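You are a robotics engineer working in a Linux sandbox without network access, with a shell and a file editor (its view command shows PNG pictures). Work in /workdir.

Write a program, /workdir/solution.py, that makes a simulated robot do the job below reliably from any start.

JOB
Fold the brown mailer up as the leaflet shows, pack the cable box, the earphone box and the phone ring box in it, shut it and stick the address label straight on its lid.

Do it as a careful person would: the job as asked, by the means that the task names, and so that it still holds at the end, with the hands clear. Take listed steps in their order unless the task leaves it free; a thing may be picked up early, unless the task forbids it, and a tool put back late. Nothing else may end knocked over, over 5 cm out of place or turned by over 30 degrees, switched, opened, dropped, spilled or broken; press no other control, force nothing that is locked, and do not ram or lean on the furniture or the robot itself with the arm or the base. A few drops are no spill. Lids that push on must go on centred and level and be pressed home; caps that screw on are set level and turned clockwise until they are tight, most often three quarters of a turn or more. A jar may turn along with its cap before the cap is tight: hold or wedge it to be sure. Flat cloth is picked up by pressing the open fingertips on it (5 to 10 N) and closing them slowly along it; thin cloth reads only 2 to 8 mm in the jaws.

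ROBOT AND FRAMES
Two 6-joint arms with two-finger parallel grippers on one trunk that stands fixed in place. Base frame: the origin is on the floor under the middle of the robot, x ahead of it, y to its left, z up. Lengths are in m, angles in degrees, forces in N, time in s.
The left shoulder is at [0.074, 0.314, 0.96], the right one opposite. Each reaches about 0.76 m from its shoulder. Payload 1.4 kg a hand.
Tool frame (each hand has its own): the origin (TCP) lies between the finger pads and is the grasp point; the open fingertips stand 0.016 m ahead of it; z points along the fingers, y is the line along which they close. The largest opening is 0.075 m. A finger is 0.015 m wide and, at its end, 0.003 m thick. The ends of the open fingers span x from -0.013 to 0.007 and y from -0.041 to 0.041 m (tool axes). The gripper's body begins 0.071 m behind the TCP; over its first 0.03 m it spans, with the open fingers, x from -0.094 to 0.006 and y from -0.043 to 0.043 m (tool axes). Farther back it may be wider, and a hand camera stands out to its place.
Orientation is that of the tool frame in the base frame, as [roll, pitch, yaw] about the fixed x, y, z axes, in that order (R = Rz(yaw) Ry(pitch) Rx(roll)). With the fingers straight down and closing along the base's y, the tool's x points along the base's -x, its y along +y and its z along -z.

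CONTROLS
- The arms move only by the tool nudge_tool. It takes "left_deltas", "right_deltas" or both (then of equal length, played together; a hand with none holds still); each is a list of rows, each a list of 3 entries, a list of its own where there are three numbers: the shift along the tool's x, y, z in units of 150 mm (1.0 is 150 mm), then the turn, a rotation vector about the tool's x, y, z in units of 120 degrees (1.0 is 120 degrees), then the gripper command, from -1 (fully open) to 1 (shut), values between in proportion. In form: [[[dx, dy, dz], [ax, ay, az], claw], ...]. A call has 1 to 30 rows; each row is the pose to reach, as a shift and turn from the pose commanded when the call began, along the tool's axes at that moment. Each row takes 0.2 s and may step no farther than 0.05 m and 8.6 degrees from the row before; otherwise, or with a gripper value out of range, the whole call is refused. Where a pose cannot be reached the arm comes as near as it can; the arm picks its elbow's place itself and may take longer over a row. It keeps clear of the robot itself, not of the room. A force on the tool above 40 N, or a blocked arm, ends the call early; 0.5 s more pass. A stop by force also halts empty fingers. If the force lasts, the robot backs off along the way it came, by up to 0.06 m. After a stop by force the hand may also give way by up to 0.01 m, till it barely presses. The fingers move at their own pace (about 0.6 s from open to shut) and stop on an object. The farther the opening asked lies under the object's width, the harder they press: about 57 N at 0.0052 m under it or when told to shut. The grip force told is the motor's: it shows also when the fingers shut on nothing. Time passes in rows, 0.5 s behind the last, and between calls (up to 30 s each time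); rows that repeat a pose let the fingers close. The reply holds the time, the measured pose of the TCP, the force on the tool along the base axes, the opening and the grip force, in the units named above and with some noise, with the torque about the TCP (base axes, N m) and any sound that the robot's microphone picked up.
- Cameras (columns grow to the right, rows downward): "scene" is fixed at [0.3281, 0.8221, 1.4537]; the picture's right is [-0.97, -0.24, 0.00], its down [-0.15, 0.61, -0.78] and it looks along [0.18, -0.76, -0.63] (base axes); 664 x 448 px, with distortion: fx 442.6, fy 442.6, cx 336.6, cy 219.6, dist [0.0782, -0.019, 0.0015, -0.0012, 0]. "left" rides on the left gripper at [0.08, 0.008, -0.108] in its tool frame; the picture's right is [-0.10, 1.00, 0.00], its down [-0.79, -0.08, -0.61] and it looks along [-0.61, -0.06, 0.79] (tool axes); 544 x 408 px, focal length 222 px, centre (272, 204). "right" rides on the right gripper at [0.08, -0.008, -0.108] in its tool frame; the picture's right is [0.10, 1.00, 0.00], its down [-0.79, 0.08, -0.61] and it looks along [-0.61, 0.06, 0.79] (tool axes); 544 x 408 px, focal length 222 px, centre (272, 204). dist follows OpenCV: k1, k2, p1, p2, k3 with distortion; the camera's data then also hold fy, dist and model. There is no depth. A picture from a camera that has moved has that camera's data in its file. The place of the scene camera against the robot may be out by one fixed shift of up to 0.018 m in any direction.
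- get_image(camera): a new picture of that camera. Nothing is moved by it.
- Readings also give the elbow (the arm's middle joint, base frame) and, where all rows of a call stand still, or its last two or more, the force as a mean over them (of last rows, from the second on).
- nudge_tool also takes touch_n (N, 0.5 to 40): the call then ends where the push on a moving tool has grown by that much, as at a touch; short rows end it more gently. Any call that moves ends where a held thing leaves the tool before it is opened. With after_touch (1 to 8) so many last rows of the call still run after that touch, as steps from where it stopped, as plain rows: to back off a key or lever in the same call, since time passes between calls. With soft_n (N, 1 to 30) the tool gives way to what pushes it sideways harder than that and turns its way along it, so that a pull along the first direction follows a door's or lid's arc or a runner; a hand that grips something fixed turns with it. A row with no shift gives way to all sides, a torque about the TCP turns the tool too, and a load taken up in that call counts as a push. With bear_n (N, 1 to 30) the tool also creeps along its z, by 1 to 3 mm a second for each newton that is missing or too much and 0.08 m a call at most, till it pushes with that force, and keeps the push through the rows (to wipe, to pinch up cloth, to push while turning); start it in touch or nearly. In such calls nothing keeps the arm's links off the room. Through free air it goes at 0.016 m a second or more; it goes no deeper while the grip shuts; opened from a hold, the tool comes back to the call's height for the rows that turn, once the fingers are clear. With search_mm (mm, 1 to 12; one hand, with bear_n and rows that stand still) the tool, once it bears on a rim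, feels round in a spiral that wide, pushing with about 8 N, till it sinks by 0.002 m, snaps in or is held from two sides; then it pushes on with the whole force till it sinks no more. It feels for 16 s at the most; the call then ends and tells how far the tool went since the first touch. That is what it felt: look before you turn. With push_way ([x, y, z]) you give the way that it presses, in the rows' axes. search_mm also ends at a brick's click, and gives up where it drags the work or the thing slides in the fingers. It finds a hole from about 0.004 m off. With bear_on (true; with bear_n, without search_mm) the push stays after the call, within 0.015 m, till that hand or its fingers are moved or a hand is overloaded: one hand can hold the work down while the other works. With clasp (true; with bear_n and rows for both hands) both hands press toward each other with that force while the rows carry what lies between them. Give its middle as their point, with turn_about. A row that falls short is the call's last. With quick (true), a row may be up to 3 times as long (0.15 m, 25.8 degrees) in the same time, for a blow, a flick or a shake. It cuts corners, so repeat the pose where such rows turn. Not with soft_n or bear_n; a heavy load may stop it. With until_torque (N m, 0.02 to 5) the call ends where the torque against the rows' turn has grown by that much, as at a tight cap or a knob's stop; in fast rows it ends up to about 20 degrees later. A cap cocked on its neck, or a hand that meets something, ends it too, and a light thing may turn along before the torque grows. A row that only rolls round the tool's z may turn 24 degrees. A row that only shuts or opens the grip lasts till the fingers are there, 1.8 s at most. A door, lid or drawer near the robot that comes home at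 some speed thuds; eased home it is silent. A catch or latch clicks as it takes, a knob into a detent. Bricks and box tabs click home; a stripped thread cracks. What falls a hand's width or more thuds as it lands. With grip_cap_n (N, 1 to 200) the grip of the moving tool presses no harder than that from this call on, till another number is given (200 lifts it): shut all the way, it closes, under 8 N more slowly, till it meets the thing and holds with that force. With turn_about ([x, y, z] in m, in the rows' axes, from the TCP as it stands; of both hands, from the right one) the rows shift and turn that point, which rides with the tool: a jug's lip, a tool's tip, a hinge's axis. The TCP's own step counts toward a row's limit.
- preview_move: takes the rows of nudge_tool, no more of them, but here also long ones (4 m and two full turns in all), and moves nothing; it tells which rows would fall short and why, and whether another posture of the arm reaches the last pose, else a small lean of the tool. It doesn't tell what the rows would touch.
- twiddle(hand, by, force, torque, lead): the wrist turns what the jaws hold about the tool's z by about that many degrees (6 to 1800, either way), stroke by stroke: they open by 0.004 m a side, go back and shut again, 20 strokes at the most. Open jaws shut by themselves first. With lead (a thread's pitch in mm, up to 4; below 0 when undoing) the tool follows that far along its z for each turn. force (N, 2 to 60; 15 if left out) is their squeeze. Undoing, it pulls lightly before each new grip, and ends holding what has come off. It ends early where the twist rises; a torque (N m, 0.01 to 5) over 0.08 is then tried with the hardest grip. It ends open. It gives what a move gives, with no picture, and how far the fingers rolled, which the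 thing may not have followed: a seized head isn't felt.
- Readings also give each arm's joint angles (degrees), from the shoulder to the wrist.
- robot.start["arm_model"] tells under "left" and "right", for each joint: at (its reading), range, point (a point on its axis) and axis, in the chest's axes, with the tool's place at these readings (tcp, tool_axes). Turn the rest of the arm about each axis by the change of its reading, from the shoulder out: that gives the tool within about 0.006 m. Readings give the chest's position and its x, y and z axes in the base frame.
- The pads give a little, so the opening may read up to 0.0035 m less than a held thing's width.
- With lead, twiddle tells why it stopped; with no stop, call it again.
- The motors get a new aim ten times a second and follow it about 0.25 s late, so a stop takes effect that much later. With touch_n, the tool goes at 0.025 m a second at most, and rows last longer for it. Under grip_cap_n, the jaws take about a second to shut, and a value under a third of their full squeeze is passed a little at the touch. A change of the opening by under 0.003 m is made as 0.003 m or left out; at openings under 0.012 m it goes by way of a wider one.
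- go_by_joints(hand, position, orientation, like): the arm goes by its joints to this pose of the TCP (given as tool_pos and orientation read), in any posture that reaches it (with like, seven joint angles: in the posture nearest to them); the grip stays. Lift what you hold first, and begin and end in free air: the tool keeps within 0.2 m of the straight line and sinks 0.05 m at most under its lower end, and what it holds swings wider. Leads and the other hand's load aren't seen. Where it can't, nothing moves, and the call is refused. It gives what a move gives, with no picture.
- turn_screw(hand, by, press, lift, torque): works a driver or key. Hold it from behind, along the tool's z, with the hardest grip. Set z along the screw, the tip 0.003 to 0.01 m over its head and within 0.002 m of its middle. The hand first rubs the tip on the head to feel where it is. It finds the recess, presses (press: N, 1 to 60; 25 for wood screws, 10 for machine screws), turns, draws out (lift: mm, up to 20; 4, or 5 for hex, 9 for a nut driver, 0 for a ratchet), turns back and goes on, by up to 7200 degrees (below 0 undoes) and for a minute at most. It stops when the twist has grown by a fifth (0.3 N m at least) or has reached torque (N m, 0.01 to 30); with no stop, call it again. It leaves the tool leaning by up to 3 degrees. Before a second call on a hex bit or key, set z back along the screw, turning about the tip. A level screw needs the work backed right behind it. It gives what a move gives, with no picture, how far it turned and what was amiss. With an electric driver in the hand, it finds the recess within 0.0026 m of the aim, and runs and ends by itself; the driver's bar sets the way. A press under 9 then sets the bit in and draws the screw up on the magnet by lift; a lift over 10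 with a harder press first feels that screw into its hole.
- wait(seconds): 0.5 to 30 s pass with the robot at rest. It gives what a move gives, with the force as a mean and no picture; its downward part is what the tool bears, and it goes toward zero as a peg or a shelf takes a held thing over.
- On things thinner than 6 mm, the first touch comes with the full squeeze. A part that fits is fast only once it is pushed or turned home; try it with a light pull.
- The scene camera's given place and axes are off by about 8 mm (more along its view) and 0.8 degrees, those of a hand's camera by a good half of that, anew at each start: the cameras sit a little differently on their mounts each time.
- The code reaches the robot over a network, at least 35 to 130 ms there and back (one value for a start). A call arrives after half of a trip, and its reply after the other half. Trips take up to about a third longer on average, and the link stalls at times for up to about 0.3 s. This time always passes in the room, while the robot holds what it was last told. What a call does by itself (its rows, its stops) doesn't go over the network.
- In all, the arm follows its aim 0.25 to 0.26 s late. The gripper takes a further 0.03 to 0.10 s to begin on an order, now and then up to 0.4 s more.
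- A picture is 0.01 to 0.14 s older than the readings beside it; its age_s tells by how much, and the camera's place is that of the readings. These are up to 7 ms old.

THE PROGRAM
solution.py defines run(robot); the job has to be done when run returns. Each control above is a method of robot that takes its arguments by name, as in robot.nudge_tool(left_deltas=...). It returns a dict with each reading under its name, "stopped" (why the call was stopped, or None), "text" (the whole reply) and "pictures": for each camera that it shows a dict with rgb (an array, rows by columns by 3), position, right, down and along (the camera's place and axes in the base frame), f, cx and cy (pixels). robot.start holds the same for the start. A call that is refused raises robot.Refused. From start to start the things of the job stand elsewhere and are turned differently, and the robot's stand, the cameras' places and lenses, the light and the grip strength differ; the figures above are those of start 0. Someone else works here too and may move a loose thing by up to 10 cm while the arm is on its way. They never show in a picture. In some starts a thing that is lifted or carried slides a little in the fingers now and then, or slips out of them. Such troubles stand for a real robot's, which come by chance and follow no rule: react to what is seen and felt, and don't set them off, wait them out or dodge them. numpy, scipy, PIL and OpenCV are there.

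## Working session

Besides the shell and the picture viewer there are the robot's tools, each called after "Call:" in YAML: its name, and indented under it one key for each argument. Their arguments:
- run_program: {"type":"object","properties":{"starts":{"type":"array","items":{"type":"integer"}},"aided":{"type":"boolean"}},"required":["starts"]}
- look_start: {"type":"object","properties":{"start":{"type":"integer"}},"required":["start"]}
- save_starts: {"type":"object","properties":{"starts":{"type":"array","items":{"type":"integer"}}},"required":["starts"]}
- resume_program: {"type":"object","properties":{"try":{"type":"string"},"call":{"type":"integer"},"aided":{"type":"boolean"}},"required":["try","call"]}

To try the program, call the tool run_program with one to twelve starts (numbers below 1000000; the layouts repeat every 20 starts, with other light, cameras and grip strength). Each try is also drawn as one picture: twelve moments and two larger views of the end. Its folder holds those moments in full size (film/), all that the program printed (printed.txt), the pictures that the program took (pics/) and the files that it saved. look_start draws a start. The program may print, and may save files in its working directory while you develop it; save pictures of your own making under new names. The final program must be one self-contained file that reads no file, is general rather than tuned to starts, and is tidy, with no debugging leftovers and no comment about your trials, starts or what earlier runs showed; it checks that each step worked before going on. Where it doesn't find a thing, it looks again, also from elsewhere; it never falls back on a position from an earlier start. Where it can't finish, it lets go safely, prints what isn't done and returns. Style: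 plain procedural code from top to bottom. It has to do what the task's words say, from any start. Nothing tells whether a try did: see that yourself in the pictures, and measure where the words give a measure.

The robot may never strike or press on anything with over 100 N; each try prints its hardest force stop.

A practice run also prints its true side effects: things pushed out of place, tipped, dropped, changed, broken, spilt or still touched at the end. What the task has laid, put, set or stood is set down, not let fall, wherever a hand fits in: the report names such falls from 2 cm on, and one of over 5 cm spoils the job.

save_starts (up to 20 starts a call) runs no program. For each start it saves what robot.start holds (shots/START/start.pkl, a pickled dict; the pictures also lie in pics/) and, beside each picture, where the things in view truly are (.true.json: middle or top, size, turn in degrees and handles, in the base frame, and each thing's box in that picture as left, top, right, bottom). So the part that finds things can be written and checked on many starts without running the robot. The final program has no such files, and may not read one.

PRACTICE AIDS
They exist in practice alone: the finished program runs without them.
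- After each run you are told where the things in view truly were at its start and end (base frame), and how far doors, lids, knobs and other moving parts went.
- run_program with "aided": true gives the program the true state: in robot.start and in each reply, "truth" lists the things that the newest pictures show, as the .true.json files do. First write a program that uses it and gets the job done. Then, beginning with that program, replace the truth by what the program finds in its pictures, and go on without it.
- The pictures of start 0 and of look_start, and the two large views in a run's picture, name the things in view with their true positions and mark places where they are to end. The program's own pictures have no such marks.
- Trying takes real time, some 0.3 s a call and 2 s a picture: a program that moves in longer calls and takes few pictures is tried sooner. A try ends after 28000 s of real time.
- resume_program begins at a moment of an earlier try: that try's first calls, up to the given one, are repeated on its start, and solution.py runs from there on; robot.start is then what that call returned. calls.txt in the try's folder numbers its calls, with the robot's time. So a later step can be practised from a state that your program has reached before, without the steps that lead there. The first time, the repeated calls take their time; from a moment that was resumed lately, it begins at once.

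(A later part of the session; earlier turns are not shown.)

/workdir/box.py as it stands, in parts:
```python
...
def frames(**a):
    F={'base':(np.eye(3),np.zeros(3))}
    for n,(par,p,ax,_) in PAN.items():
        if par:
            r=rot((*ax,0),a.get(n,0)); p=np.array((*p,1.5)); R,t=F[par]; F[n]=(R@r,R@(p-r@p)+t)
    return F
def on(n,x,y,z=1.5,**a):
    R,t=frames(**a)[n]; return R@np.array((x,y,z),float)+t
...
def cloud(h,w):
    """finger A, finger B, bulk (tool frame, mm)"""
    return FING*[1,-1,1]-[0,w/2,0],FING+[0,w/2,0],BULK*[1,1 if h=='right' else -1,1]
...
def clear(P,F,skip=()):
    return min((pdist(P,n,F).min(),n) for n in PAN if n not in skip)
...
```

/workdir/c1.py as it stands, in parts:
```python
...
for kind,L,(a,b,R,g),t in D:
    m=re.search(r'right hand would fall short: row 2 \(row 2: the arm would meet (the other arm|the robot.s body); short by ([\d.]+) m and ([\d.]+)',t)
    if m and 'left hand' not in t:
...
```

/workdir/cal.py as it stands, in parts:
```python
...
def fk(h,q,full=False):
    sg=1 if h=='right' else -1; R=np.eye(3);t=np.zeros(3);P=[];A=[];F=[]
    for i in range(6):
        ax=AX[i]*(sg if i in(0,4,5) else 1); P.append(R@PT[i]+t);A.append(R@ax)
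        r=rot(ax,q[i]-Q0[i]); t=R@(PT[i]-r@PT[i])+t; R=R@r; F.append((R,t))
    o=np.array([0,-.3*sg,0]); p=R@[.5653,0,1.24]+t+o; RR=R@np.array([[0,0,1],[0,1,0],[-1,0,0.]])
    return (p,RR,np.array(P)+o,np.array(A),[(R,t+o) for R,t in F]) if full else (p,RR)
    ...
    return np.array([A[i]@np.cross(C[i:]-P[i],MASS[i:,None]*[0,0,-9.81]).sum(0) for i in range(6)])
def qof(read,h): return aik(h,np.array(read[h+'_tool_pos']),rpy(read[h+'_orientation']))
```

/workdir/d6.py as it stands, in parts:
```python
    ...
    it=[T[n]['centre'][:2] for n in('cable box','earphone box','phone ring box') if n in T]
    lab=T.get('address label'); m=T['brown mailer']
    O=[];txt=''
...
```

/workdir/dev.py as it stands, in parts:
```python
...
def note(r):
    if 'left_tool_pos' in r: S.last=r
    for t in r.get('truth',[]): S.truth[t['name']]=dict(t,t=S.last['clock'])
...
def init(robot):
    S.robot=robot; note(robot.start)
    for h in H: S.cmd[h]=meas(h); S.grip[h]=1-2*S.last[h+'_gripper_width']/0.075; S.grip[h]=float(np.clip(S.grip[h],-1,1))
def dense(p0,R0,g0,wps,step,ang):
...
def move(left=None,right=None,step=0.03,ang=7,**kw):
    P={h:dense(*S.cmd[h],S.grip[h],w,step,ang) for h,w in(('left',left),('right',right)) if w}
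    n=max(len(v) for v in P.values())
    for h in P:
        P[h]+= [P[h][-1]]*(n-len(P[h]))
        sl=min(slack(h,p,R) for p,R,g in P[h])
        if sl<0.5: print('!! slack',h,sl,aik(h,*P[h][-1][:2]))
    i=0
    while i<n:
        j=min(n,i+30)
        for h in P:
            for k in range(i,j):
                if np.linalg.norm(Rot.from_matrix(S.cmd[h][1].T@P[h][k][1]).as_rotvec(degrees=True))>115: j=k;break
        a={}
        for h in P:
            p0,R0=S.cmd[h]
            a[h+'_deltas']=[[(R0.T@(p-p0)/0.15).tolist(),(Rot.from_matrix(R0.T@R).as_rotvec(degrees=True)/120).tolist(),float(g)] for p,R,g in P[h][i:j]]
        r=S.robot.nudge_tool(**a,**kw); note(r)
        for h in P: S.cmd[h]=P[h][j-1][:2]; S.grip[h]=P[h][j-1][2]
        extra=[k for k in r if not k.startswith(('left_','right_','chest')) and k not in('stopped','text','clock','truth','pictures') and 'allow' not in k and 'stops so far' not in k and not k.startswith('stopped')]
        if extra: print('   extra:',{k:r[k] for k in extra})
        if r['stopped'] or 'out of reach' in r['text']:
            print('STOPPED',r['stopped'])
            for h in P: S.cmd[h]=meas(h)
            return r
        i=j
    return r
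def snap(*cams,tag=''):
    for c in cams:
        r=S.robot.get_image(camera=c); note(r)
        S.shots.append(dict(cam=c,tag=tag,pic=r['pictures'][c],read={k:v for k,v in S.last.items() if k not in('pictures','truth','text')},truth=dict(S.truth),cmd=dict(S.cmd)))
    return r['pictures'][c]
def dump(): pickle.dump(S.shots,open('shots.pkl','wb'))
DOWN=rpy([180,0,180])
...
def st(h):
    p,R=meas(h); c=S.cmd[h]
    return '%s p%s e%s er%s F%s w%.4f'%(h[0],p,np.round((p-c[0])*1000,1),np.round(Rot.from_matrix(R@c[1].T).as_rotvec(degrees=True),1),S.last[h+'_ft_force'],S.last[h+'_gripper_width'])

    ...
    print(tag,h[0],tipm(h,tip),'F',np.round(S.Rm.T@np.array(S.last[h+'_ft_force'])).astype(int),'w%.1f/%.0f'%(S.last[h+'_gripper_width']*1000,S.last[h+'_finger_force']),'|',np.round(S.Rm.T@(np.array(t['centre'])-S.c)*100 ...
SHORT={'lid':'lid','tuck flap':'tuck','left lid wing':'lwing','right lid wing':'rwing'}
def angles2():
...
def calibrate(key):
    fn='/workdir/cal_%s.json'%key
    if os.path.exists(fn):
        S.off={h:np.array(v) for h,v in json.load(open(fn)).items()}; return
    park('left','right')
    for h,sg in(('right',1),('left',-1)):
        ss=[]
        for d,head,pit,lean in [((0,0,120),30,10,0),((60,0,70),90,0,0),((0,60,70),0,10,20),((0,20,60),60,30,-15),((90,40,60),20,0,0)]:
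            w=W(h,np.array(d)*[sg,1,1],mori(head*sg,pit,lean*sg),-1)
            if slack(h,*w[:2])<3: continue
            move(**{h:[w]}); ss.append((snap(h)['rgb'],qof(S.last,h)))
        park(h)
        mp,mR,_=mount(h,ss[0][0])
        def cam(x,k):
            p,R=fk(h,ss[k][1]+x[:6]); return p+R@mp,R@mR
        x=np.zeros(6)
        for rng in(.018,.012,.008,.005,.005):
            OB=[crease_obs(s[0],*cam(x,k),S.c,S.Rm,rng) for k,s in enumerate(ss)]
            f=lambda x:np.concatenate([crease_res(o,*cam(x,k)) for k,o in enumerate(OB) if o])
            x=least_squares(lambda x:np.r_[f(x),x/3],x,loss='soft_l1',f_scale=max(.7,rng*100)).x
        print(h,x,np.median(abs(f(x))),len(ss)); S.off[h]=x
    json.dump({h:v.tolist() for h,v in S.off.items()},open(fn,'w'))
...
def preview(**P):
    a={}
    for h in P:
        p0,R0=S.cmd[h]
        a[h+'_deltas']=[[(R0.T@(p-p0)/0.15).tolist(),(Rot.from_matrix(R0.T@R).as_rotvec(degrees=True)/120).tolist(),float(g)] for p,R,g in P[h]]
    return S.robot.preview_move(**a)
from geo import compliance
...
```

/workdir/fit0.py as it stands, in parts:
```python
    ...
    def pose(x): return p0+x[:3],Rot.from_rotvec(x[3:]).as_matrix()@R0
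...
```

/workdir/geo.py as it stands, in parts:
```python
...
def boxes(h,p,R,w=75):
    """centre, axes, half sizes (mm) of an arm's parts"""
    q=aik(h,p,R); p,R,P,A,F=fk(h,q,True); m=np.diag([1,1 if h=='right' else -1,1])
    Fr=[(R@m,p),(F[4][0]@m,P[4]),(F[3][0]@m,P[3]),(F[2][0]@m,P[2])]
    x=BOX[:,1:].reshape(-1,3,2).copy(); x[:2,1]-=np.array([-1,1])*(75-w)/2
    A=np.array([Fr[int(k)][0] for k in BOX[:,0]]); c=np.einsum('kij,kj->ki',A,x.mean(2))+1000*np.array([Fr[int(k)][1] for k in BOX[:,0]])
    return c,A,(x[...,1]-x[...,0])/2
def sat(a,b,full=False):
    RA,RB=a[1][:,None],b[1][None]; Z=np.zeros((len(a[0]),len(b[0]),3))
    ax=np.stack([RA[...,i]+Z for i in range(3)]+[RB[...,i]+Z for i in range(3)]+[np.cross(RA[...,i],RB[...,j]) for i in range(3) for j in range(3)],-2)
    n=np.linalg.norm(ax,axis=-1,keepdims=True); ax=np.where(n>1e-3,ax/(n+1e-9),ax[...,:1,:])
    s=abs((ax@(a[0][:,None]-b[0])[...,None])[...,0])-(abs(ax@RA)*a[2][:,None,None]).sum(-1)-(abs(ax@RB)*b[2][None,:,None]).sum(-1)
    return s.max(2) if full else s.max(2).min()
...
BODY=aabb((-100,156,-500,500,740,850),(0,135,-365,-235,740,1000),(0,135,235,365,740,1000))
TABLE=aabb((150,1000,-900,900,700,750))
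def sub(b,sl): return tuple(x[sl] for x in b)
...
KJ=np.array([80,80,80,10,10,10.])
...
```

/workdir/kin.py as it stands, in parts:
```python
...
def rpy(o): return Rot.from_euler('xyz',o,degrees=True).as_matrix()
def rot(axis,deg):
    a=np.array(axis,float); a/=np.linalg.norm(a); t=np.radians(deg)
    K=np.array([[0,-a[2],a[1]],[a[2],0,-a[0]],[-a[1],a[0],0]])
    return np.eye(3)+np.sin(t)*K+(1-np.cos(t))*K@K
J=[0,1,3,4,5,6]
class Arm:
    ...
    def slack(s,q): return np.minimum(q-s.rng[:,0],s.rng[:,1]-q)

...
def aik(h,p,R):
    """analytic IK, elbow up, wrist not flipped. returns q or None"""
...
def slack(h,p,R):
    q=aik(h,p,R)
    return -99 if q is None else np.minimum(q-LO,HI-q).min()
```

```bash
cd /workdir; mkdir -p st; cat > lib.py <<'E'
import numpy as np, pickle, os, glob, json, itertools
from kin import *
from cal import fk,qof,mount,crease_obs,crease_res,least_squares
from geo import boxes,sat,BODY,TABLE,sub,KJ
import box
from box import on,frames,held
np.set_printoptions(precision=3,suppress=True,linewidth=200)
H=('left','right'); SG={'left':-1,'right':1}; OTHER={'left':'right','right':'left'}
DOWN=rpy([180,0,180]); TIP=np.array([0,0,16.]); GP=np.array([0,0,4.])
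class S: pass
class D: robot=None; dry=False; shots=[]
class Trouble(Exception): pass
NAMES={'front wall':'fw','back wall':'bw','lid':'lid','tuck flap':'tuck'}
for s in('left','right'):
    for a,b in(('front ear','fe'),('back ear','be'),('outer wall','ow'),('wall top','wt'),('inner wall','iw'),('lid wing','wing')): NAMES[s+' '+a]=s[0]+b
def call(name,**k):
    r=getattr(D.robot,name)(**k); S.n+=1; note(r); return r
def note(r):
    if 'left_tool_pos' in r: S.read={k:v for k,v in r.items() if k not in('pictures','truth')}
    for t in r.get('truth',[]): S.truth[NAMES.get(t['name'][13:],t['name'])]=dict(t,t=S.read['clock'])
def meas(h): return np.array(S.read[h+'_tool_pos']),rpy(S.read[h+'_orientation'])
def init(robot,key):
    D.robot=robot; D.key=key
    if robot.start['clock']>0.5:
        f=max(glob.glob('/workdir/st/%s_*.pkl'%key),key=lambda f:(abs(float(f[:-4].split('_')[-1])-robot.start['clock'])<.26,os.path.getmtime(f)))
        for k,v in pickle.load(open(f,'rb')).items(): setattr(S,k,v)
        print('resumed',f,robot.start['clock']); note(robot.start); return
    S.n=0;S.truth={};S.step=0;S.a={};S.off={h:np.zeros(6) for h in H}; note(robot.start)
    S.cmd={h:meas(h) for h in H}; S.w={h:75. for h in H}; S.pose={}
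    t=S.truth['brown mailer']; S.c=np.array(t['centre'][:2]+[.75]); S.Rm=rot([0,0,1],t['yaw'])
def mark(name):
    if D.dry: print('==',name); return
    call('wait',seconds=.5); print('== before',name,'call',S.n)
    pickle.dump({k:v for k,v in vars(S).items() if k[0]!='_'},open('/workdir/st/%s_%.2f.pkl'%(D.key,S.read['clock']),'wb'))
def mori(head=0,pitch=0,lean=0): return rot([0,0,1],90+head)@rot([1,0,0],lean)@rot([0,1,0],-pitch)@DOWN
def fA(w): return np.array([0,-w/2,16.])
def fB(w): return np.array([0,w/2,16.])
def world(p,R,tip): return S.c+S.Rm@(np.array(p,float)-R@tip)/1000,S.Rm@R
def W(h,p,R,w=None,tip=TIP,F=(0,0,0),M=(0,0,0)):
    """command that brings the point tip of the hand to p and loads it with F and M"""
    pw,Rw=world(p,R,tip); q=aik(h,pw,Rw)
    if q is None: raise Trouble('%s hand cannot reach %s'%(h,np.round(p)))
    _,_,P,A,_=fk(h,q,True); tau=np.cross(A,pw+Rw@tip/1000-P)@(S.Rm@np.array(F,float))+A@(S.Rm@np.array(M,float))
    return fk(h,q-S.off[h]+np.degrees(tau/KJ))+(w,(pw,Rw))
def compliance(h,p,R,tip):
    pw,Rw=world(p,R,tip); _,_,P,A,_=fk(h,aik(h,pw,Rw),True); J=S.Rm.T@np.cross(A,pw+Rw@tip/1000-P).T; return 1000*(J/KJ)@J.T
def dense(p0,R0,w0,wps,step,ang):
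    out=[]
    for wp in wps:
        p,R=wp[:2]; w=w0 if wp[2] is None else wp[2]
        rv=Rot.from_matrix(R0.T@R).as_rotvec(degrees=True)
        n=int(max(1,np.ceil(np.linalg.norm(p-p0)*1000/step),np.ceil(np.linalg.norm(rv)/ang)))
        out+=[(p0+(p-p0)*k/n,R0@Rot.from_rotvec(rv*k/n,degrees=True).as_matrix(),w) for k in range(1,n+1)]
        p0,R0,w0=p,R,w
    return out
def audit(P):
    m=dict(slack=99,body=99,hands=99)
    for k in range(max(map(len,P.values()))):
        at={h:P[h][k] if h in P else S.cmd[h]+(S.w[h],) for h in H}; sl={h:slack(h,*at[h][:2]) for h in H}
        m['slack']=min(m['slack'],*[sl[h] for h in P])
        if min(sl.values())<-50: continue
        B={h:boxes(h,*at[h]) for h in H}
        m['hands']=min(m['hands'],sat(B['left'],B['right'])); m['body']=min(m['body'],*[sat(sub(B[h],slice(0,9)),BODY) for h in P])
    return m
def move(left=None,right=None,step=30,ang=7,**kw):
    I={h:w for h,w in(('left',left),('right',right)) if w}
    P={h:dense(*S.cmd[h],S.w[h],w,step,ang) for h,w in I.items()}; n=max(map(len,P.values()))
    for h in P: P[h]+=[P[h][-1]]*(n-len(P[h]))
    m=audit(P)
    if m['slack']<3 or min(m['body'],m['hands'])<5: print('  !!',list(P),{k:round(float(v)) for k,v in m.items()})
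    i=0
    while i<n:
        j=min(n,i+30)
        for h in P:
            j=next((k for k in range(i,j) if np.trace(S.cmd[h][1].T@P[h][k][1])<0.15),j)
        a={h+'_deltas':[[(S.cmd[h][1].T@(p-S.cmd[h][0])/.15).tolist(),(Rot.from_matrix(S.cmd[h][1].T@R).as_rotvec(degrees=True)/120).tolist(),float(1-w/37.5)] for p,R,w in P[h][i:j]] for h in P}
        if not D.dry:
            if min(m['body'],m['hands'])<5 or m['slack']<3:
                t=call('preview_move',**a)['text']
                if 'fall short' in t: raise Trouble(t[:200])
            r=call('nudge_tool',**a,**kw)
            extra={k:r[k] for k in r if not k.startswith(('left_','right_','chest','stopped')) and k not in('text','clock','truth','pictures') and 'allow' not in k and 'stops so far' not in k}
            if extra: print('   extra:',extra)
            if r['stopped'] or 'out of reach' in r['text']: raise Trouble('stopped: %s'%r['stopped'])
        for h in P: S.cmd[h]=P[h][j-1][:2]; S.w[h]=P[h][j-1][2]
        i=j
    for h in I: S.pose[h]=I[h][-1][3]
def go(h,*wps,**kw): move(**{h:list(wps)},**kw)
def true(h): return S.pose[h] if D.dry else fk(h,qof(S.read,h)+S.off[h])
def at(h,tip=TIP):
    p,R=true(h); return S.Rm.T@((p-S.c)*1000+R@tip)
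def ori(h): return S.Rm.T@true(h)[1]
def force(h): return S.Rm.T@np.array(S.read[h+'_ft_force'])
def snap(*cams,tag=''):
    if D.dry: return
    for c in cams:
        pic=call('get_image',camera=c)['pictures'][c]
        D.shots.append(dict(cam=c,tag=tag,pic=pic,read=dict(S.read),truth=dict(S.truth),c=S.c,Rm=S.Rm,a=dict(S.a),off=dict(S.off)))
    return pic
def dump(): pickle.dump(D.shots,open('shots.pkl','wb'))
def rep(h,tag='',tip=TIP):
    if D.dry: return
    t=S.truth['brown mailer']; old=lambda t:'' if t['t']==S.read['clock'] else '?'
    print(tag,h[0],*np.round(at(h,tip)).astype(int),'F',*np.round(force(h)).astype(int),'w%.1f'%(S.read[h+'_gripper_width']*1000),'|',*np.round(S.Rm.T@(np.array(t['centre'])-S.c)*1000).astype(int),'%.0f'%t['yaw'],str(t['tilt'])+old(t),'|',*['%s=%.0f%s'%(n,t['now'],old(t)) for n,t in sorted(S.truth.items()) if n in box.PAN and abs(t['now'])>1.5 and (not S.watch or n in S.watch)])
S.watch=()
def look(*cams,**expect):
    S.a.update(expect)
    if D.dry: return
    snap(*(cams or('scene','left','right')),tag='look'); t=S.truth['brown mailer']
    S.c=np.array(t['centre'][:2]+[.75]); S.Rm=rot([0,0,1],t['yaw'])
    S.a.update({n:t['now'] for n,t in S.truth.items() if n in box.PAN and t['t']==S.read['clock']})
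def absolute(h,p,R,w=None): return fk(h,aik(h,np.array(p),R)-S.off[h])+(w,(np.array(p),R))
def park(*hs): move(**{h:[absolute(h,(.27,-.33*SG[h],1.0),rot([0,0,1],30*SG[h])@DOWN)] for h in hs},step=45,ang=8)
def calibrate(key): S.off={h:np.array(v) for h,v in json.load(open('/workdir/cal_%s.json'%key)).items()}
def runsteps(robot,key,steps):
    init(robot,key)
    try:
        for k,f in enumerate(steps):
            if k<S.step: continue
            S.step=k; mark(f.__name__); f()
        S.step=len(steps); mark('end')
    except Trouble as e: print('TROUBLE',e)
    snap('scene','left','right'); dump()
E
cat > dry.py <<'E'
import sys,pickle,json,lib,solution
from lib import *
class Mock: pass
m=Mock(); m.start=pickle.load(open('shots/%s/start.pkl'%sys.argv[1],'rb')); m.start['truth']=sum([json.load(open(f))['things'] for f in glob.glob('shots/%s/pics/*.true.json'%sys.argv[1])],[])
D.dry=True; lib.dump=lambda:0; solution.run(m)
E
cat > steps.py <<'E'
from lib import *
X,Y,Z=np.eye(3)
def pin(h,x,y,R,N,F=(0,0),Mz=0,w=0,high=90):
    """press the fingertips on the card"""
    p=np.array([x,y,3.]); go(h,W(h,p+high*Z,R,w),W(h,p+12*Z,R),step=40); go(h,W(h,p,R,F=-3*Z),step=8)
    p=at(h); go(h,W(h,p,R,F=(*F,-N),M=Mz*Z),step=12); rep(h,'pin')
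def unpin(h,up=80):
    p,R=at(h),ori(h); go(h,W(h,p+3*Z,R),W(h,p+up*Z,R),step=25)
def drag(x,y,yaw):
    R={h:mori(45*SG[h],20,0) for h in H}; p={h:np.array([100.*SG[h],10,3]) for h in H}
    move(**{h:[W(h,p[h]+90*Z,R[h],0),W(h,p[h]+12*Z,R[h])] for h in H},step=40)
    move(**{h:[W(h,p[h],R[h],F=-7*Z)] for h in H},step=8); p={h:at(h) for h in H}
    c0,y0=S.c,np.degrees(np.arctan2(S.Rm[1,0],S.Rm[0,0])); path={h:[] for h in H}
    for t in np.linspace(0,1,6)[1:]:
        S.c=c0+t*(np.array([x,y,.75])-c0); S.Rm=rot(Z,y0+t*(yaw-y0))
        for h in H: path[h].append(W(h,p[h],R[h],F=-7*Z))
    move(**path,step=12); move(**{h:[W(h,at(h)+3*Z,R[h]),W(h,at(h)+90*Z,R[h])] for h in H},step=25); look(); rep('right','dragged')
def catch(h,edge,inw,R,w,tip,pre,gap=7):
    """plant the tip outside an edge and load it against the edge; returns the table's level"""
    edge=np.array([*edge,0.]); inw=np.array([*inw,0.]); p=edge-gap*inw
    go(h,W(h,p+70*Z,R,w,tip),W(h,p+9*Z,R,w,tip),step=40); go(h,W(h,p-4*Z,R,w,tip),step=6); edge[2]=at(h,tip)[2] if not D.dry else 3
    C=compliance(h,edge,R,tip); go(h,W(h,edge,R,w,tip,inw*pre-Z*(C[2]@inw*pre+3)/C[2,2]),step=8); rep(h,'catch',tip)
    return edge[2]
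def spring(a): return np.clip(np.minimum(a,20+.23*(a-20)),0,40)
def square(): calibrate(D.key); park(*H); look(); drag(.335,-.04,-90)
def tucklift(pre=4):
    h='right'; pin('left',-10,5,mori(-45,25,0),24,(pre,0),-.4,w=75)
    w=55; A=fA(w); R=mori(0,22,10); z0=catch(h,(72.5,235),(-1,0),R,w,A,pre)
    def arc(a,t,pre=pre):
        k=dict(bw=a,lid=.77*spring(a),tuck=.1*spring(a)); p=on('tuck',72.5,235,**k); r=p-[72.5,51.5,1.5]
        return W(h,p+(z0-1.5)*Z,R,w,A,-pre*X+t*np.cross(X,r)/np.linalg.norm(r))
    go(h,arc(0,0),step=5)
    for a in(5,15,30,45,60,75):
        go(h,arc(a-5,1),arc(a,1),step=8); rep(h,a,A)
    go(h,arc(a,0,-3)); look('scene'); rep(h,'off',A)
E
cat > solution.py <<'E'
import sys; sys.path.insert(0,'/workdir')
from steps import *
def run(robot): runsteps(robot,'10',[square,tucklift])
E
python3 dry.py 10
```

```text
== square
== tucklift
  !! ['left'] {'slack': 59, 'body': 67, 'hands': -33}
  !! ['left'] {'slack': 66, 'body': 61, 'hands': -31}
  !! ['left'] {'slack': 63, 'body': 34, 'hands': -26}
  !! ['right'] {'slack': 43, 'body': 99, 'hands': -3}
== end
```

```bash
cd /workdir; sed -i 's/for h in H},step=25); look(); rep/for h in H},step=25); park(*H); look(); rep/' steps.py; python3 dry.py 10
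```

```text
== square
== tucklift
  !! ['right'] {'slack': 43, 'body': 99, 'hands': -3}
== end
```

Call:
run_program:
  starts: [10]
  aided: true

```text
start 10: the program ran to its end; ended at 46 s after 34 calls; force stops 0; side effects: ob box is still touched; picture: runs/031_start10/film.png
truly, at the start (base frame, m): brown mailer middle [0.42, -0.037, 0.751], turned -96.0 degrees; cable box middle [0.519, 0.364, 0.762], turned 41.0 degrees; brown mailer inside top [0.424, -0.037, 0.753], turned -96.0 degrees; earphone box middle [0.568, 0.303, 0.762], turned 33.0 degrees; phone ring box middle [0.616, 0.242, 0.762], turned 44.0 degrees; address label middle [0.511, -0.415, 0.825], turned -90.0 degrees; brown mailer right front ear middle [0.33, -0.135, 0.751], turned to -0.0 degrees (shut 90.0, open 0.0); brown mailer front wall middle [0.34, -0.028, 0.751], turned to 0.0 degrees (shut 90.0, open 0.0); brown mailer right outer wall middle [0.407, -0.153, 0.751], turned to -0.0 degrees (shut 90.0, open 0.0); brown mailer right wall top middle [0.404, -0.185, 0.751], turned to -0.0 degrees (shut 90.0, open 0.0); brown mailer right inner wall middle [0.4, -0.217, 0.751], turned to -0.0 degrees (shut 90.0, open 0.0); brown mailer left front ear middle [0.353, 0.079, 0.751], turned to -0.0 degrees (shut 90.0, open 0.0); brown mailer right back ear middle [0.487, -0.152, 0.751], turned to 0.0 degrees (shut 90.0, open 0.0); brown mailer back wall middle [0.5, -0.045, 0.751], turned to -0.0 degrees (shut 90.0, open 0.0); brown mailer left outer wall middle [0.433, 0.08, 0.751], turned to -0.0 degrees (shut 90.0, open 0.0); brown mailer left wall top middle [0.436, 0.112, 0.751], turned to -0.0 degrees (shut 90.0, open 0.0)
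truly, at the end (base frame, m): brown mailer middle [0.359, -0.038, 0.751], turned -92.0 degrees; cable box middle [0.519, 0.364, 0.762], turned 41.0 degrees; brown mailer inside top [0.363, -0.038, 0.753], turned -92.0 degrees; earphone box middle [0.568, 0.303, 0.762], turned 33.0 degrees; phone ring box middle [0.616, 0.242, 0.762], turned 44.0 degrees; address label middle [0.511, -0.415, 0.825], turned -90.0 degrees; brown mailer front wall middle [0.279, -0.035, 0.752], turned to 0.0 degrees (shut 90.0, open 0.0); brown mailer back wall middle [0.44, -0.041, 0.753], turned to 3.3 degrees (shut 90.0, open 0.0); brown mailer left outer wall middle [0.363, 0.079, 0.752], turned to 0.0 degrees (shut 90.0, open 0.0); brown mailer left front ear middle [0.284, 0.072, 0.752], turned to 0.0 degrees (shut 90.0, open 0.0); brown mailer left back ear middle [0.442, 0.066, 0.753], turned to 0.0 degrees (shut 90.0, open 0.0); brown mailer left wall top middle [0.365, 0.112, 0.752], turned to 0.0 degrees (shut 90.0, open 0.0); brown mailer right outer wall middle [0.355, -0.155, 0.751], turned to 0.0 degrees (shut 90.0, open 0.0); brown mailer right front ear middle [0.276, -0.142, 0.752], turned to 0.0 degrees (shut 90.0, open 0.0); brown mailer right back ear middle [0.434, -0.148, 0.753], turned to 0.0 degrees (shut 90.0, open 0.0); brown mailer lid middle [0.518, -0.044, 0.757], turned to -0.5 degrees (shut 90.0, open 0.0)
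truly, parts that move: brown mailer right front ear turns from 90 (shut) to 0 (open) degrees: -0 at the start, -0 to -0 on the way, 0 at the end; brown mailer front wall turns from 90 (shut) to 0 (open) degrees: 0 at the start, 0 to 0 on the way, 0 at the end; brown mailer right outer wall turns from 90 (shut) to 0 (open) degrees: -0 at the start, -0 to -0 on the way, 0 at the end; brown mailer right wall top turns from 90 (shut) to 0 (open) degrees: -0 at the start, -0 to 0.1 on the way, 0.1 at the end; brown mailer right inner wall turns from 90 (shut) to 0 (open) degrees: -0 at the start, -0 to -0 on the way, -0 at the end; brown mailer left front ear turns from 90 (shut) to 0 (open) degrees: -0 at the start, -0 to -0 on the way, 0 at the end; brown mailer right back ear turns from 90 (shut) to 0 (open) degrees: 0 at the start, 0 to 0 on the way, 0 at the end; brown mailer back wall turns from 90 (shut) to 0 (open) degrees: -0 at the start, -0 to 14.7 on the way, 3.3 at the end
== before square call 1
dragged r 292 -79 235 F 0 0 -1 w0.0 | 0 0 2 -92 0 |
== before tucklift call 14
pin l -12 -3 3 F -3 0 24 w74.8 | 0 0 1 -92 0 |
catch r 68 234 4 F 4 1 3 w55.2 | 0 0 1 -92 0 |
5 r 68 234 24 F 2 3 -1 w55.2 | 0 0 1 -92 0 | bw=4 lid=3
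15 r 69 221 69 F 4 -2 -2 w55.2 | 0 0 1 -92 0 | bw=15 lid=11
30 r 47 186 128 F -1 2 0 w54.9 | 0 0 1 -92 0 | bw=3
45 r 45 144 161 F 0 1 0 w54.9 | 0 0 1 -92 0 | bw=3
60 r 48 93 180 F 0 2 -1 w54.9 | 0 0 1 -92 0 | bw=3
  !! ['right'] {'slack': 41, 'body': 99, 'hands': 2}
   extra: {'the left forearm leant on something, up to 5 N': ''}
75 r 52 70 194 F 0 5 1 w54.9 | 0 0 1 -92 0 | bw=3
   extra: {'the left forearm leant on something, up to 6 N': ''}
off r 83 54 186 F 1 2 2 w54.9 | 0 0 1 -92 0 | bw=3
== before end call 31
```

```bash
cd /workdir; python3 - <<'E'
s=open('steps.py').read()
s=s[:s.index('def tucklift')]+'''def tucklift(pre=6):
    h='right'; pin('left',-10,5,mori(-45,25,0),26,(pre,0),-.6,w=75)
    w=60; A=fA(w); z0=catch(h,(72.5,235),(-1,0),mori(0,18,8),w,A,pre)
    def arc(a,t,pre=pre):
        k=dict(bw=a,lid=.77*spring(a),tuck=.1*spring(a)); p=on('tuck',72.5,235,**k); r=p-[72.5,51.5,1.5]
        return W(h,p+(z0-1.5)*Z,mori(0,18+min(a*1.2,27),8),w,A,-pre*X+t*np.cross(X,r)/np.linalg.norm(r))
    go(h,arc(0,0),step=5)
    for a in(10,20,30,40,50):
        go(h,arc(a-5,.5),arc(a,.5),step=20); rep(h,a,A)
    go(h,arc(a,0,-3)); look('scene'); rep(h,'off',A)
'''
open('steps.py','w').write(s)
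E
python3 dry.py 10
```

```text
== square
== tucklift
  !! ['right'] {'slack': 73, 'body': 99, 'hands': 0}
  !! ['right'] {'slack': 70, 'body': 99, 'hands': -11}
  !! ['right'] {'slack': 65, 'body': 99, 'hands': -23}
  !! ['right'] {'slack': 64, 'body': 99, 'hands': -7}
== end
```

Call:
resume_program:
  try: "031_start10"
  call: 14
  aided: true

```text
start 10: the program ran to its end; ended at 36 s after 16 calls; force stops 0; side effects: ob box is still touched; ob box flap is still touched; picture: runs/032_start10/film.png
truly, at the start (base frame, m): brown mailer middle [0.42, -0.037, 0.751], turned -96.0 degrees; cable box middle [0.519, 0.364, 0.762], turned 41.0 degrees; brown mailer inside top [0.424, -0.037, 0.753], turned -96.0 degrees; earphone box middle [0.568, 0.303, 0.762], turned 33.0 degrees; phone ring box middle [0.616, 0.242, 0.762], turned 44.0 degrees; address label middle [0.511, -0.415, 0.825], turned -90.0 degrees; brown mailer right front ear middle [0.33, -0.135, 0.751], turned to -0.0 degrees (shut 90.0, open 0.0); brown mailer front wall middle [0.34, -0.028, 0.751], turned to 0.0 degrees (shut 90.0, open 0.0); brown mailer right outer wall middle [0.407, -0.153, 0.751], turned to -0.0 degrees (shut 90.0, open 0.0); brown mailer right wall top middle [0.404, -0.185, 0.751], turned to -0.0 degrees (shut 90.0, open 0.0); brown mailer right inner wall middle [0.4, -0.217, 0.751], turned to -0.0 degrees (shut 90.0, open 0.0); brown mailer left front ear middle [0.353, 0.079, 0.751], turned to -0.0 degrees (shut 90.0, open 0.0); brown mailer right back ear middle [0.487, -0.152, 0.751], turned to 0.0 degrees (shut 90.0, open 0.0); brown mailer back wall middle [0.5, -0.045, 0.751], turned to -0.0 degrees (shut 90.0, open 0.0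); brown mailer left outer wall middle [0.433, 0.08, 0.751], turned to -0.0 degrees (shut 90.0, open 0.0); brown mailer left wall top middle [0.436, 0.112, 0.751], turned to -0.0 degrees (shut 90.0, open 0.0)
truly, at the end (base frame, m): brown mailer middle [0.359, -0.038, 0.751], turned -92.0 degrees; cable box middle [0.519, 0.364, 0.762], turned 41.0 degrees; brown mailer inside top [0.363, -0.038, 0.753], turned -92.0 degrees; earphone box middle [0.568, 0.303, 0.762], turned 33.0 degrees; phone ring box middle [0.616, 0.242, 0.762], turned 44.0 degrees; address label middle [0.511, -0.415, 0.825], turned -90.0 degrees; brown mailer tuck flap middle [0.55, -0.045, 0.869], turned to 0.5 degrees (shut 90.0, open 0.0); brown mailer back wall middle [0.435, -0.041, 0.767], turned to 32.0 degrees (shut 90.0, open 0.0); brown mailer front wall middle [0.279, -0.035, 0.752], turned to 0.0 degrees (shut 90.0, open 0.0); brown mailer lid middle [0.496, -0.043, 0.817], turned to 11.7 degrees (shut 90.0, open 0.0); brown mailer right lid wing middle [0.492, -0.141, 0.817], turned to 0.0 degrees (shut 90.0, open 0.0); brown mailer left outer wall middle [0.363, 0.08, 0.752], turned to 0.0 degrees (shut 90.0, open 0.0); brown mailer left back ear middle [0.438, 0.067, 0.766], turned to 0.0 degrees (shut 90.0, open 0.0); brown mailer left front ear middle [0.284, 0.072, 0.752], turned to 0.0 degrees (shut 90.0, open 0.0); brown mailer left wall top middle [0.365, 0.112, 0.752], turned to 0.0 degrees (shut 90.0, open 0.0); brown mailer right outer wall middle [0.355, -0.155, 0.752], turned to 0.0 degrees (shut 90.0, open 0.0)
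truly, parts that move: brown mailer right front ear turns from 90 (shut) to 0 (open) degrees: -0 at the start, -0 to -0 on the way, 0 at the end; brown mailer front wall turns from 90 (shut) to 0 (open) degrees: 0 at the start, 0 to 0 on the way, 0 at the end; brown mailer right outer wall turns from 90 (shut) to 0 (open) degrees: -0 at the start, -0 to -0 on the way, 0 at the end; brown mailer right wall top turns from 90 (shut) to 0 (open) degrees: -0 at the start, -0 to 0.1 on the way, 0.1 at the end; brown mailer right inner wall turns from 90 (shut) to 0 (open) degrees: -0 at the start, -0 to -0 on the way, -0 at the end; brown mailer left front ear turns from 90 (shut) to 0 (open) degrees: -0 at the start, -0 to -0 on the way, 0 at the end; brown mailer right back ear turns from 90 (shut) to 0 (open) degrees: 0 at the start, 0 to 0 on the way, 0 at the end; brown mailer back wall turns from 90 (shut) to 0 (open) degrees: -0 at the start, -0 to 32 on the way, 32 at the end
resumed /workdir/st/10_16.00.pkl 16.0
== before tucklift call 15
pin l -11 -3 3 F -6 0 25 w74.8 | 0 0 1 -92 0 |
catch r 67 234 3 F 6 -4 2 w60.5 | 0 0 1 -92 0 |
10 r 67 228 46 F 4 4 -2 w60.5 | 0 0 1 -92 0 | bw=9 lid=7
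20 r 68 209 91 F 5 3 -1 w60.5 | 0 0 1 -92 0 | bw=21 lid=11
  !! ['right'] {'slack': 79, 'body': 99, 'hands': 3}
30 r 69 190 118 F 2 5 0 w60.5 | 0 0 1 -92 0 | bw=32 lid=12
  !! ['right'] {'slack': 75, 'body': 99, 'hands': -10}
TROUBLE right hand would fall short: row 2 (row 2: the arm would meet the other arm; short by 0.02 m and 0.0 degrees; another posture of the arm reaches the last pose)
```

```bash
cd /workdir; cat >> lib.py <<'E'
def room(h,wp,w,others=(),states=(),skip=()):
    """margins (mm) of a command: joints, robot's body, other hand, table, card"""
    m=[3*slack(h,*wp[:2])]
    if m[0]<0: return m
    b=boxes(h,*wp[:2],w); p,R=wp[3]
    P=np.vstack(box.cloud(h,w)); P=(P[P[:,2]<0]@R.T+(p-S.c)*1000)@S.Rm
    return m+[sat(sub(b,slice(0,9)),BODY),min([sat(b,o) for o in others],default=99),2*sat(sub(boxes(h,p,R,w),slice(2,None)),TABLE),
              min([2*box.clear(P,F,skip)[0] for F in states],default=99)]
def best(options,margins,label=''):
    def score(o):
        try: m=margins(o)
        except Trouble: return -99,[]
        return min(m)+.02*np.minimum(m,40).sum(),m
    (s,m),o=max(((score(o),o) for o in options),key=lambda t:t[0][0]); print('  best',label,o,np.round(m)); return o
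def shapes(h,wps,w): return [boxes(h,*wp[:2],w) for wp in wps]
E
python3 - <<'E'
s=open('/workdir/steps.py').read()
s=s[:s.index('def tucklift')]+'''def hold(h,spots,N,F,path,states,Mz=0,w=0,ww=60):
    """pin the card at one of the spots, clear of the other hand's path and of the card's states"""
    others=shapes(OTHER[h],path,ww); states=[frames(**a) for a in states]
    skip=[n for n in box.PAN if all(F_[n][0][2,2]>.98 for F_ in states)]
    R=lambda o:mori(o[1]*SG[h],o[2],o[3]*SG[h])
    o=best(itertools.product(spots,(0,30,60,90),(10,25,35),(0,) if w else(-30,-15,0,15,30)),lambda o:room(h,W(h,(*o[0],3),R(o),F=(*F,-N)),w,others,states,skip),'pin')
    pin(h,*o[0],R(o),N,F,Mz,w)
def chain(a): return dict(bw=a,lid=.55*spring(a),tuck=.1*spring(a))
def tuckarc(a,R,w,pre,t,dz=0,x=72.5,z=1.5):
    p=on('tuck',x,235,z,**chain(a)); r=p-[x,51.5,1.5]
    return W('right',p+dz*Z,R,w,fA(w),-pre*X+t*np.cross(X,r)/np.linalg.norm(r))
def tucklift(pre=6):
    h='right'; w=60; A=fA(w); R=lambda a:mori(0,15+min(a,22),8); angs=range(5,41,5)
    hold('left',[(-10,5),(-30,0)],26,(pre,0),[tuckarc(a,R(a),w,pre,.5) for a in(0,20,40)],[chain(40)],-.6,75)
    z0=catch(h,(72.5,235),(-1,0),R(0),w,A,pre); go(h,tuckarc(0,R(0),w,pre,0,z0-1.5),step=5)
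    go(h,*[tuckarc(a,R(a),w,pre,.5,z0-1.5) for a in angs],step=25); rep(h,'up',A)
    go(h,tuckarc(40,R(40),w,-5,0)); unpin('left'); look(bw=15); rep(h,'off',A)
def tuckpush():
    h='right'; w=50; A=fA(w); a0=S.a['bw']; R=lambda a:mori(0,20-a/5,35); angs=np.linspace(a0+8,92,8)
    path=[tuckarc(a,R(a),w,2,1.5,x=62,z=-12) for a in angs]
    p=on('tuck',0,235,-12,**S.a); go(h,W(h,p+[110,0,40],R(a0),w,A))
    hold('left',[(-30,-25),(-60,-35)],20,(2,1),path,[chain(60),chain(92)])
    go(h,W(h,p+[90,0,0],R(a0),w,A),W(h,p+[62,0,0],R(a0),w,A),step=12); rep(h,'in',A)
    for k in(0,2,4,6): go(h,*path[k:k+2],step=20); snap('scene'); rep(h,k,A)
    go(h,*[tuckarc(a,R(a),w,0,0,x=62,z=-12) for a in(75,60)]); go(h,tuckarc(55,R(55),w,0,0,x=120)); look(bw=55); rep(h,'off',A)
'''
open('/workdir/steps.py','w').write(s)
E
sed -i 's/tucklift\]/tucklift,tuckpush]/' solution.py; time python3 dry.py 10
```

```text
== square
== tucklift
  best pin ((-10, 5), 60, 35, 0) [153.  39.  50.  62.  40.]
== tuckpush
  best pin ((-30, -25), 90, 25, -15) [140.  31.  52.  79.  51.]
== end
real	0m1.647s
user	0m1.752s
sys	0m0.072s
```

Call:
resume_program:
  try: "031_start10"
  call: 14
  aided: true

```text
start 10: the program ran to its end; ended at 17 s after 4 calls; force stops 0; side effects: none; picture: runs/033_start10/film.png
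truly, at the start (base frame, m): brown mailer middle [0.42, -0.037, 0.751], turned -96.0 degrees; cable box middle [0.519, 0.364, 0.762], turned 41.0 degrees; brown mailer inside top [0.424, -0.037, 0.753], turned -96.0 degrees; earphone box middle [0.568, 0.303, 0.762], turned 33.0 degrees; phone ring box middle [0.616, 0.242, 0.762], turned 44.0 degrees; address label middle [0.511, -0.415, 0.825], turned -90.0 degrees; brown mailer right front ear middle [0.33, -0.135, 0.751], turned to -0.0 degrees (shut 90.0, open 0.0); brown mailer front wall middle [0.34, -0.028, 0.751], turned to 0.0 degrees (shut 90.0, open 0.0); brown mailer right outer wall middle [0.407, -0.153, 0.751], turned to -0.0 degrees (shut 90.0, open 0.0); brown mailer right wall top middle [0.404, -0.185, 0.751], turned to -0.0 degrees (shut 90.0, open 0.0); brown mailer right inner wall middle [0.4, -0.217, 0.751], turned to -0.0 degrees (shut 90.0, open 0.0); brown mailer left front ear middle [0.353, 0.079, 0.751], turned to -0.0 degrees (shut 90.0, open 0.0); brown mailer right back ear middle [0.487, -0.152, 0.751], turned to 0.0 degrees (shut 90.0, open 0.0); brown mailer back wall middle [0.5, -0.045, 0.751], turned to -0.0 degrees (shut 90.0, open 0.0); brown mailer left outer wall middle [0.433, 0.08, 0.751], turned to -0.0 degrees (shut 90.0, open 0.0); brown mailer left wall top middle [0.436, 0.112, 0.751], turned to -0.0 degrees (shut 90.0, open 0.0)
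truly, at the end (base frame, m): brown mailer middle [0.359, -0.038, 0.752], turned -92.0 degrees; cable box middle [0.519, 0.364, 0.762], turned 41.0 degrees; brown mailer inside top [0.363, -0.038, 0.753], turned -92.0 degrees; earphone box middle [0.568, 0.303, 0.762], turned 33.0 degrees; phone ring box middle [0.616, 0.242, 0.762], turned 44.0 degrees; address label middle [0.511, -0.415, 0.825], turned -90.0 degrees; brown mailer right inner wall middle [0.352, -0.219, 0.752], turned to -0.0 degrees (shut 90.0, open 0.0); brown mailer right wall top middle [0.353, -0.188, 0.752], turned to 0.1 degrees (shut 90.0, open 0.0); brown mailer right front ear middle [0.276, -0.142, 0.752], turned to 0.0 degrees (shut 90.0, open 0.0); brown mailer right outer wall middle [0.355, -0.155, 0.751], turned to -0.0 degrees (shut 90.0, open 0.0); brown mailer left inner wall middle [0.366, 0.143, 0.752], turned to 0.0 degrees (shut 90.0, open 0.0); brown mailer left wall top middle [0.365, 0.112, 0.752], turned to 0.0 degrees (shut 90.0, open 0.0); brown mailer right back ear middle [0.434, -0.148, 0.752], turned to 0.0 degrees (shut 90.0, open 0.0); brown mailer left front ear middle [0.284, 0.072, 0.752], turned to 0.0 degrees (shut 90.0, open 0.0); brown mailer left outer wall middle [0.363, 0.08, 0.751], turned to -0.0 degrees (shut 90.0, open 0.0); label feeder middle [0.555, -0.415, 0.787], turned -90.0 degrees
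truly, parts that move: brown mailer right front ear turns from 90 (shut) to 0 (open) degrees: -0 at the start, -0 to -0 on the way, 0 at the end; brown mailer front wall turns from 90 (shut) to 0 (open) degrees: 0 at the start, 0 to 0 on the way, 0 at the end; brown mailer right outer wall turns from 90 (shut) to 0 (open) degrees: -0 at the start, -0 to -0 on the way, -0 at the end; brown mailer right wall top turns from 90 (shut) to 0 (open) degrees: -0 at the start, -0 to 0.1 on the way, 0.1 at the end; brown mailer right inner wall turns from 90 (shut) to 0 (open) degrees: -0 at the start, -0 to -0 on the way, -0 at the end; brown mailer left front ear turns from 90 (shut) to 0 (open) degrees: -0 at the start, -0 to -0 on the way, 0 at the end; brown mailer right back ear turns from 90 (shut) to 0 (open) degrees: 0 at the start, 0 to 0 on the way, 0 at the end; brown mailer back wall turns from 90 (shut) to 0 (open) degrees: -0 at the start, -0 to -0 on the way, -0 at the end
resumed /workdir/st/10_16.00.pkl 16.0
== before tucklift call 15
TROUBLE right hand cannot reach [ 72. 235.   2.]
```

```bash
cd /workdir; python3 - <<'E'
s=open('steps.py').read()
a=s.index('def drag'); b=s.index('def catch')
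s=s[:a]+'''def yaw(): return np.degrees(np.arctan2(S.Rm[1,0],S.Rm[0,0]))
def drag(x,y,turn):
    R={h:mori(45*SG[h],20,0) for h in H}; p={h:np.array([100.*SG[h],10,3]) for h in H}
    move(**{h:[W(h,p[h]+90*Z,R[h],0),W(h,p[h]+12*Z,R[h])] for h in H},step=40)
    move(**{h:[W(h,p[h],R[h],F=-8*Z)] for h in H},step=8); p={h:at(h) for h in H}
    c0,R0,y0=S.c,S.Rm,yaw(); c1=np.array([x,y,.75]); path={h:[] for h in H}
    way={h:(c1-c0)*1000+(rot(Z,turn)-R0)@p[h] for h in H}
    for t in np.linspace(0,1,6)[1:]:
        S.c=c0+t*(c1-c0); S.Rm=rot(Z,y0+t*(turn-y0))
        for h in H: path[h].append(W(h,p[h],R[h],F=-8*Z+4.5*S.Rm.T@way[h]/(np.linalg.norm(way[h])+3)))
    move(**path,step=12); rep('left'); rep('right'); move(**{h:[W(h,at(h)+3*Z,R[h]),W(h,at(h)+90*Z,R[h])] for h in H},step=25); park(*H); look(); rep('right','dragged')
'''+s[b:]
s=s.replace("drag(.335,-.04,-90)","drag(.335,-.04,-90); print(S.c)")
s=s.replace("R=lambda a:mori(0,15+min(a,22),8); angs","p0=best((10,15,20,25,30),lambda p:room(h,tuckarc(0,mori(0,p,8),w,pre,0),w)[:1]+[60-p]); R=lambda a:mori(0,p0+min(a,22),8); angs").replace('235','228')
open('steps.py','w').write(s)
s=open('dry.py').read()
s=s.replace("D.dry=True","""if len(sys.argv)>2:
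    m.start['clock']=float(sys.argv[2]); lib.note=lambda r:0
D.dry=True""")
open('dry.py','w').write(s)
E
python3 dry.py 10;python3 dry.py 10 16
```

```text
== square
[ 0.335 -0.04   0.75 ]
== tucklift
  best  15 [125.  45.]
  best pin ((-10, 5), 60, 35, 0) [153.  39.  46.  62.  40.]
== tuckpush
  best pin ((-30, -25), 90, 25, -15) [140.  31.  52.  79.  51.]
== end
resumed /workdir/st/10_16.00.pkl 16.0
== tucklift
  best  15 [69. 45.]
  best pin ((-30, 0), 60, 35, 0) [153.  59.  59.  62.  48.]
TROUBLE right hand cannot reach [ 80. 228.  70.]
```

Call:
run_program:
  starts: [10]
  aided: true

```text
start 10: the program ran to its end; ended at 60 s after 50 calls; force stops 0; side effects: ob box is still touched; picture: runs/034_start10/film.png
truly, at the start (base frame, m): brown mailer middle [0.42, -0.037, 0.751], turned -96.0 degrees; cable box middle [0.519, 0.364, 0.762], turned 41.0 degrees; brown mailer inside top [0.424, -0.037, 0.753], turned -96.0 degrees; earphone box middle [0.568, 0.303, 0.762], turned 33.0 degrees; phone ring box middle [0.616, 0.242, 0.762], turned 44.0 degrees; address label middle [0.511, -0.415, 0.825], turned -90.0 degrees; brown mailer right front ear middle [0.33, -0.135, 0.751], turned to -0.0 degrees (shut 90.0, open 0.0); brown mailer front wall middle [0.34, -0.028, 0.751], turned to 0.0 degrees (shut 90.0, open 0.0); brown mailer right outer wall middle [0.407, -0.153, 0.751], turned to -0.0 degrees (shut 90.0, open 0.0); brown mailer right wall top middle [0.404, -0.185, 0.751], turned to -0.0 degrees (shut 90.0, open 0.0); brown mailer right inner wall middle [0.4, -0.217, 0.751], turned to -0.0 degrees (shut 90.0, open 0.0); brown mailer left front ear middle [0.353, 0.079, 0.751], turned to -0.0 degrees (shut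 90.0, open 0.0); brown mailer right back ear middle [0.487, -0.152, 0.751], turned to 0.0 degrees (shut 90.0, open 0.0); brown mailer back wall middle [0.5, -0.045, 0.751], turned to -0.0 degrees (shut 90.0, open 0.0); brown mailer left outer wall middle [0.433, 0.08, 0.751], turned to -0.0 degrees (shut 90.0, open 0.0); brown mailer left wall top middle [0.436, 0.112, 0.751], turned to -0.0 degrees (shut 90.0, open 0.0)
truly, at the end (base frame, m): brown mailer middle [0.344, -0.039, 0.751], turned -91.0 degrees; cable box middle [0.519, 0.364, 0.762], turned 41.0 degrees; brown mailer inside top [0.348, -0.039, 0.753], turned -91.0 degrees; earphone box middle [0.568, 0.303, 0.762], turned 33.0 degrees; phone ring box middle [0.616, 0.242, 0.762], turned 44.0 degrees; brown mailer front wall middle [0.264, -0.037, 0.752], turned to 0.0 degrees (shut 90.0, open 0.0); brown mailer left front ear middle [0.267, 0.07, 0.752], turned to 0.0 degrees (shut 90.0, open 0.0); brown mailer left outer wall middle [0.347, 0.079, 0.752], turned to 0.8 degrees (shut 90.0, open 0.0); brown mailer back wall middle [0.419, -0.04, 0.769], turned to 36.7 degrees (shut 90.0, open 0.0); brown mailer left wall top middle [0.347, 0.111, 0.752], turned to 0.1 degrees (shut 90.0, open 0.0); brown mailer right lid wing middle [0.481, -0.139, 0.816], turned to 0.0 degrees (shut 90.0, open 0.0); brown mailer left back ear middle [0.42, 0.068, 0.768], turned to 0.0 degrees (shut 90.0, open 0.0); brown mailer left inner wall middle [0.348, 0.143, 0.753], turned to -0.0 degrees (shut 90.0, open 0.0); brown mailer tuck flap middle [0.545, -0.042, 0.857], turned to -12.2 degrees (shut 90.0, open 0.0); brown mailer right front ear middle [0.263, -0.144, 0.752], turned to 0.0 degrees (shut 90.0, open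 0.0); brown mailer lid middle [0.482, -0.041, 0.816], turned to 0.2 degrees (shut 90.0, open 0.0)
truly, parts that move: brown mailer right front ear turns from 90 (shut) to 0 (open) degrees: -0 at the start, -0 to -0 on the way, 0 at the end; brown mailer front wall turns from 90 (shut) to 0 (open) degrees: 0 at the start, 0 to 0 on the way, 0 at the end; brown mailer right outer wall turns from 90 (shut) to 0 (open) degrees: -0 at the start, -0 to -0 on the way, 0 at the end; brown mailer right wall top turns from 90 (shut) to 0 (open) degrees: -0 at the start, -0 to 0.1 on the way, 0.1 at the end; brown mailer right inner wall turns from 90 (shut) to 0 (open) degrees: -0 at the start, -0 to -0 on the way, -0 at the end; brown mailer left front ear turns from 90 (shut) to 0 (open) degrees: -0 at the start, -0 to -0 on the way, 0 at the end; brown mailer right back ear turns from 90 (shut) to 0 (open) degrees: 0 at the start, 0 to 0 on the way, 0 at the end; brown mailer back wall turns from 90 (shut) to 0 (open) degrees: -0 at the start, -0 to 80.8 on the way, 36.7 at the end
== before square call 1
 l -105 0 3 F 1 4 6 w0.0 | -2 12 2 -92 0 |
 r 107 -2 2 F -1 3 6 w0.0 | -2 12 2 -92 0 |
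dragged r 290 -67 236 F 0 0 0 w0.0 | 0 0 2 -92 0 |
[ 0.346 -0.039  0.75 ]
== before tucklift call 14
  best  15 [115.  45.]
  best pin ((-30, 0), 60, 35, 0) [146.  48.  60.  62.  48.]
pin l -35 -11 1 F -6 2 24 w74.5 | 0 0 1 -92 0 |
catch r 65 227 3 F 4 4 0 w60.2 | 0 0 1 -92 0 |
up r 45 162 139 F -1 1 0 w59.9 | -1 2 1 -90 0 | bw=9 lid=-2
off r 112 157 130 F 0 0 0 w59.9 | 0 0 2 -90 0 | bw=10
== before tuckpush call 28
  best pin ((-30, -25), 90, 25, -15) [144.  42.  53.  79.  51.]
pin l -36 -33 2 F 0 0 18 w0.0 | 0 0 1 -90 0 | bw=10
in r 65 226 19 F 1 -1 0 w50.1 | 0 0 1 -90 0 | bw=10
0 r 61 195 94 F 0 2 -1 w50.1 | -1 1 1 -89 0 | bw=33 lid=6
2 r 63 148 140 F 2 1 -2 w50.4 | -1 1 2 -89 0 | bw=53 lid=8 tuck=-5
4 r 65 93 167 F 2 3 -3 w50.7 | -1 1 4 -89 3 | bw=74 lid=4 tuck=-20
6 r 70 21 170 F 1 0 -1 w50.1 | 0 -3 1 -91 0 | bw=47 lid=3 tuck=-12
off r 115 128 159 F -1 -1 -1 w50.1 | 0 0 1 -91 0 | bw=37 tuck=-12
== before end call 47
```

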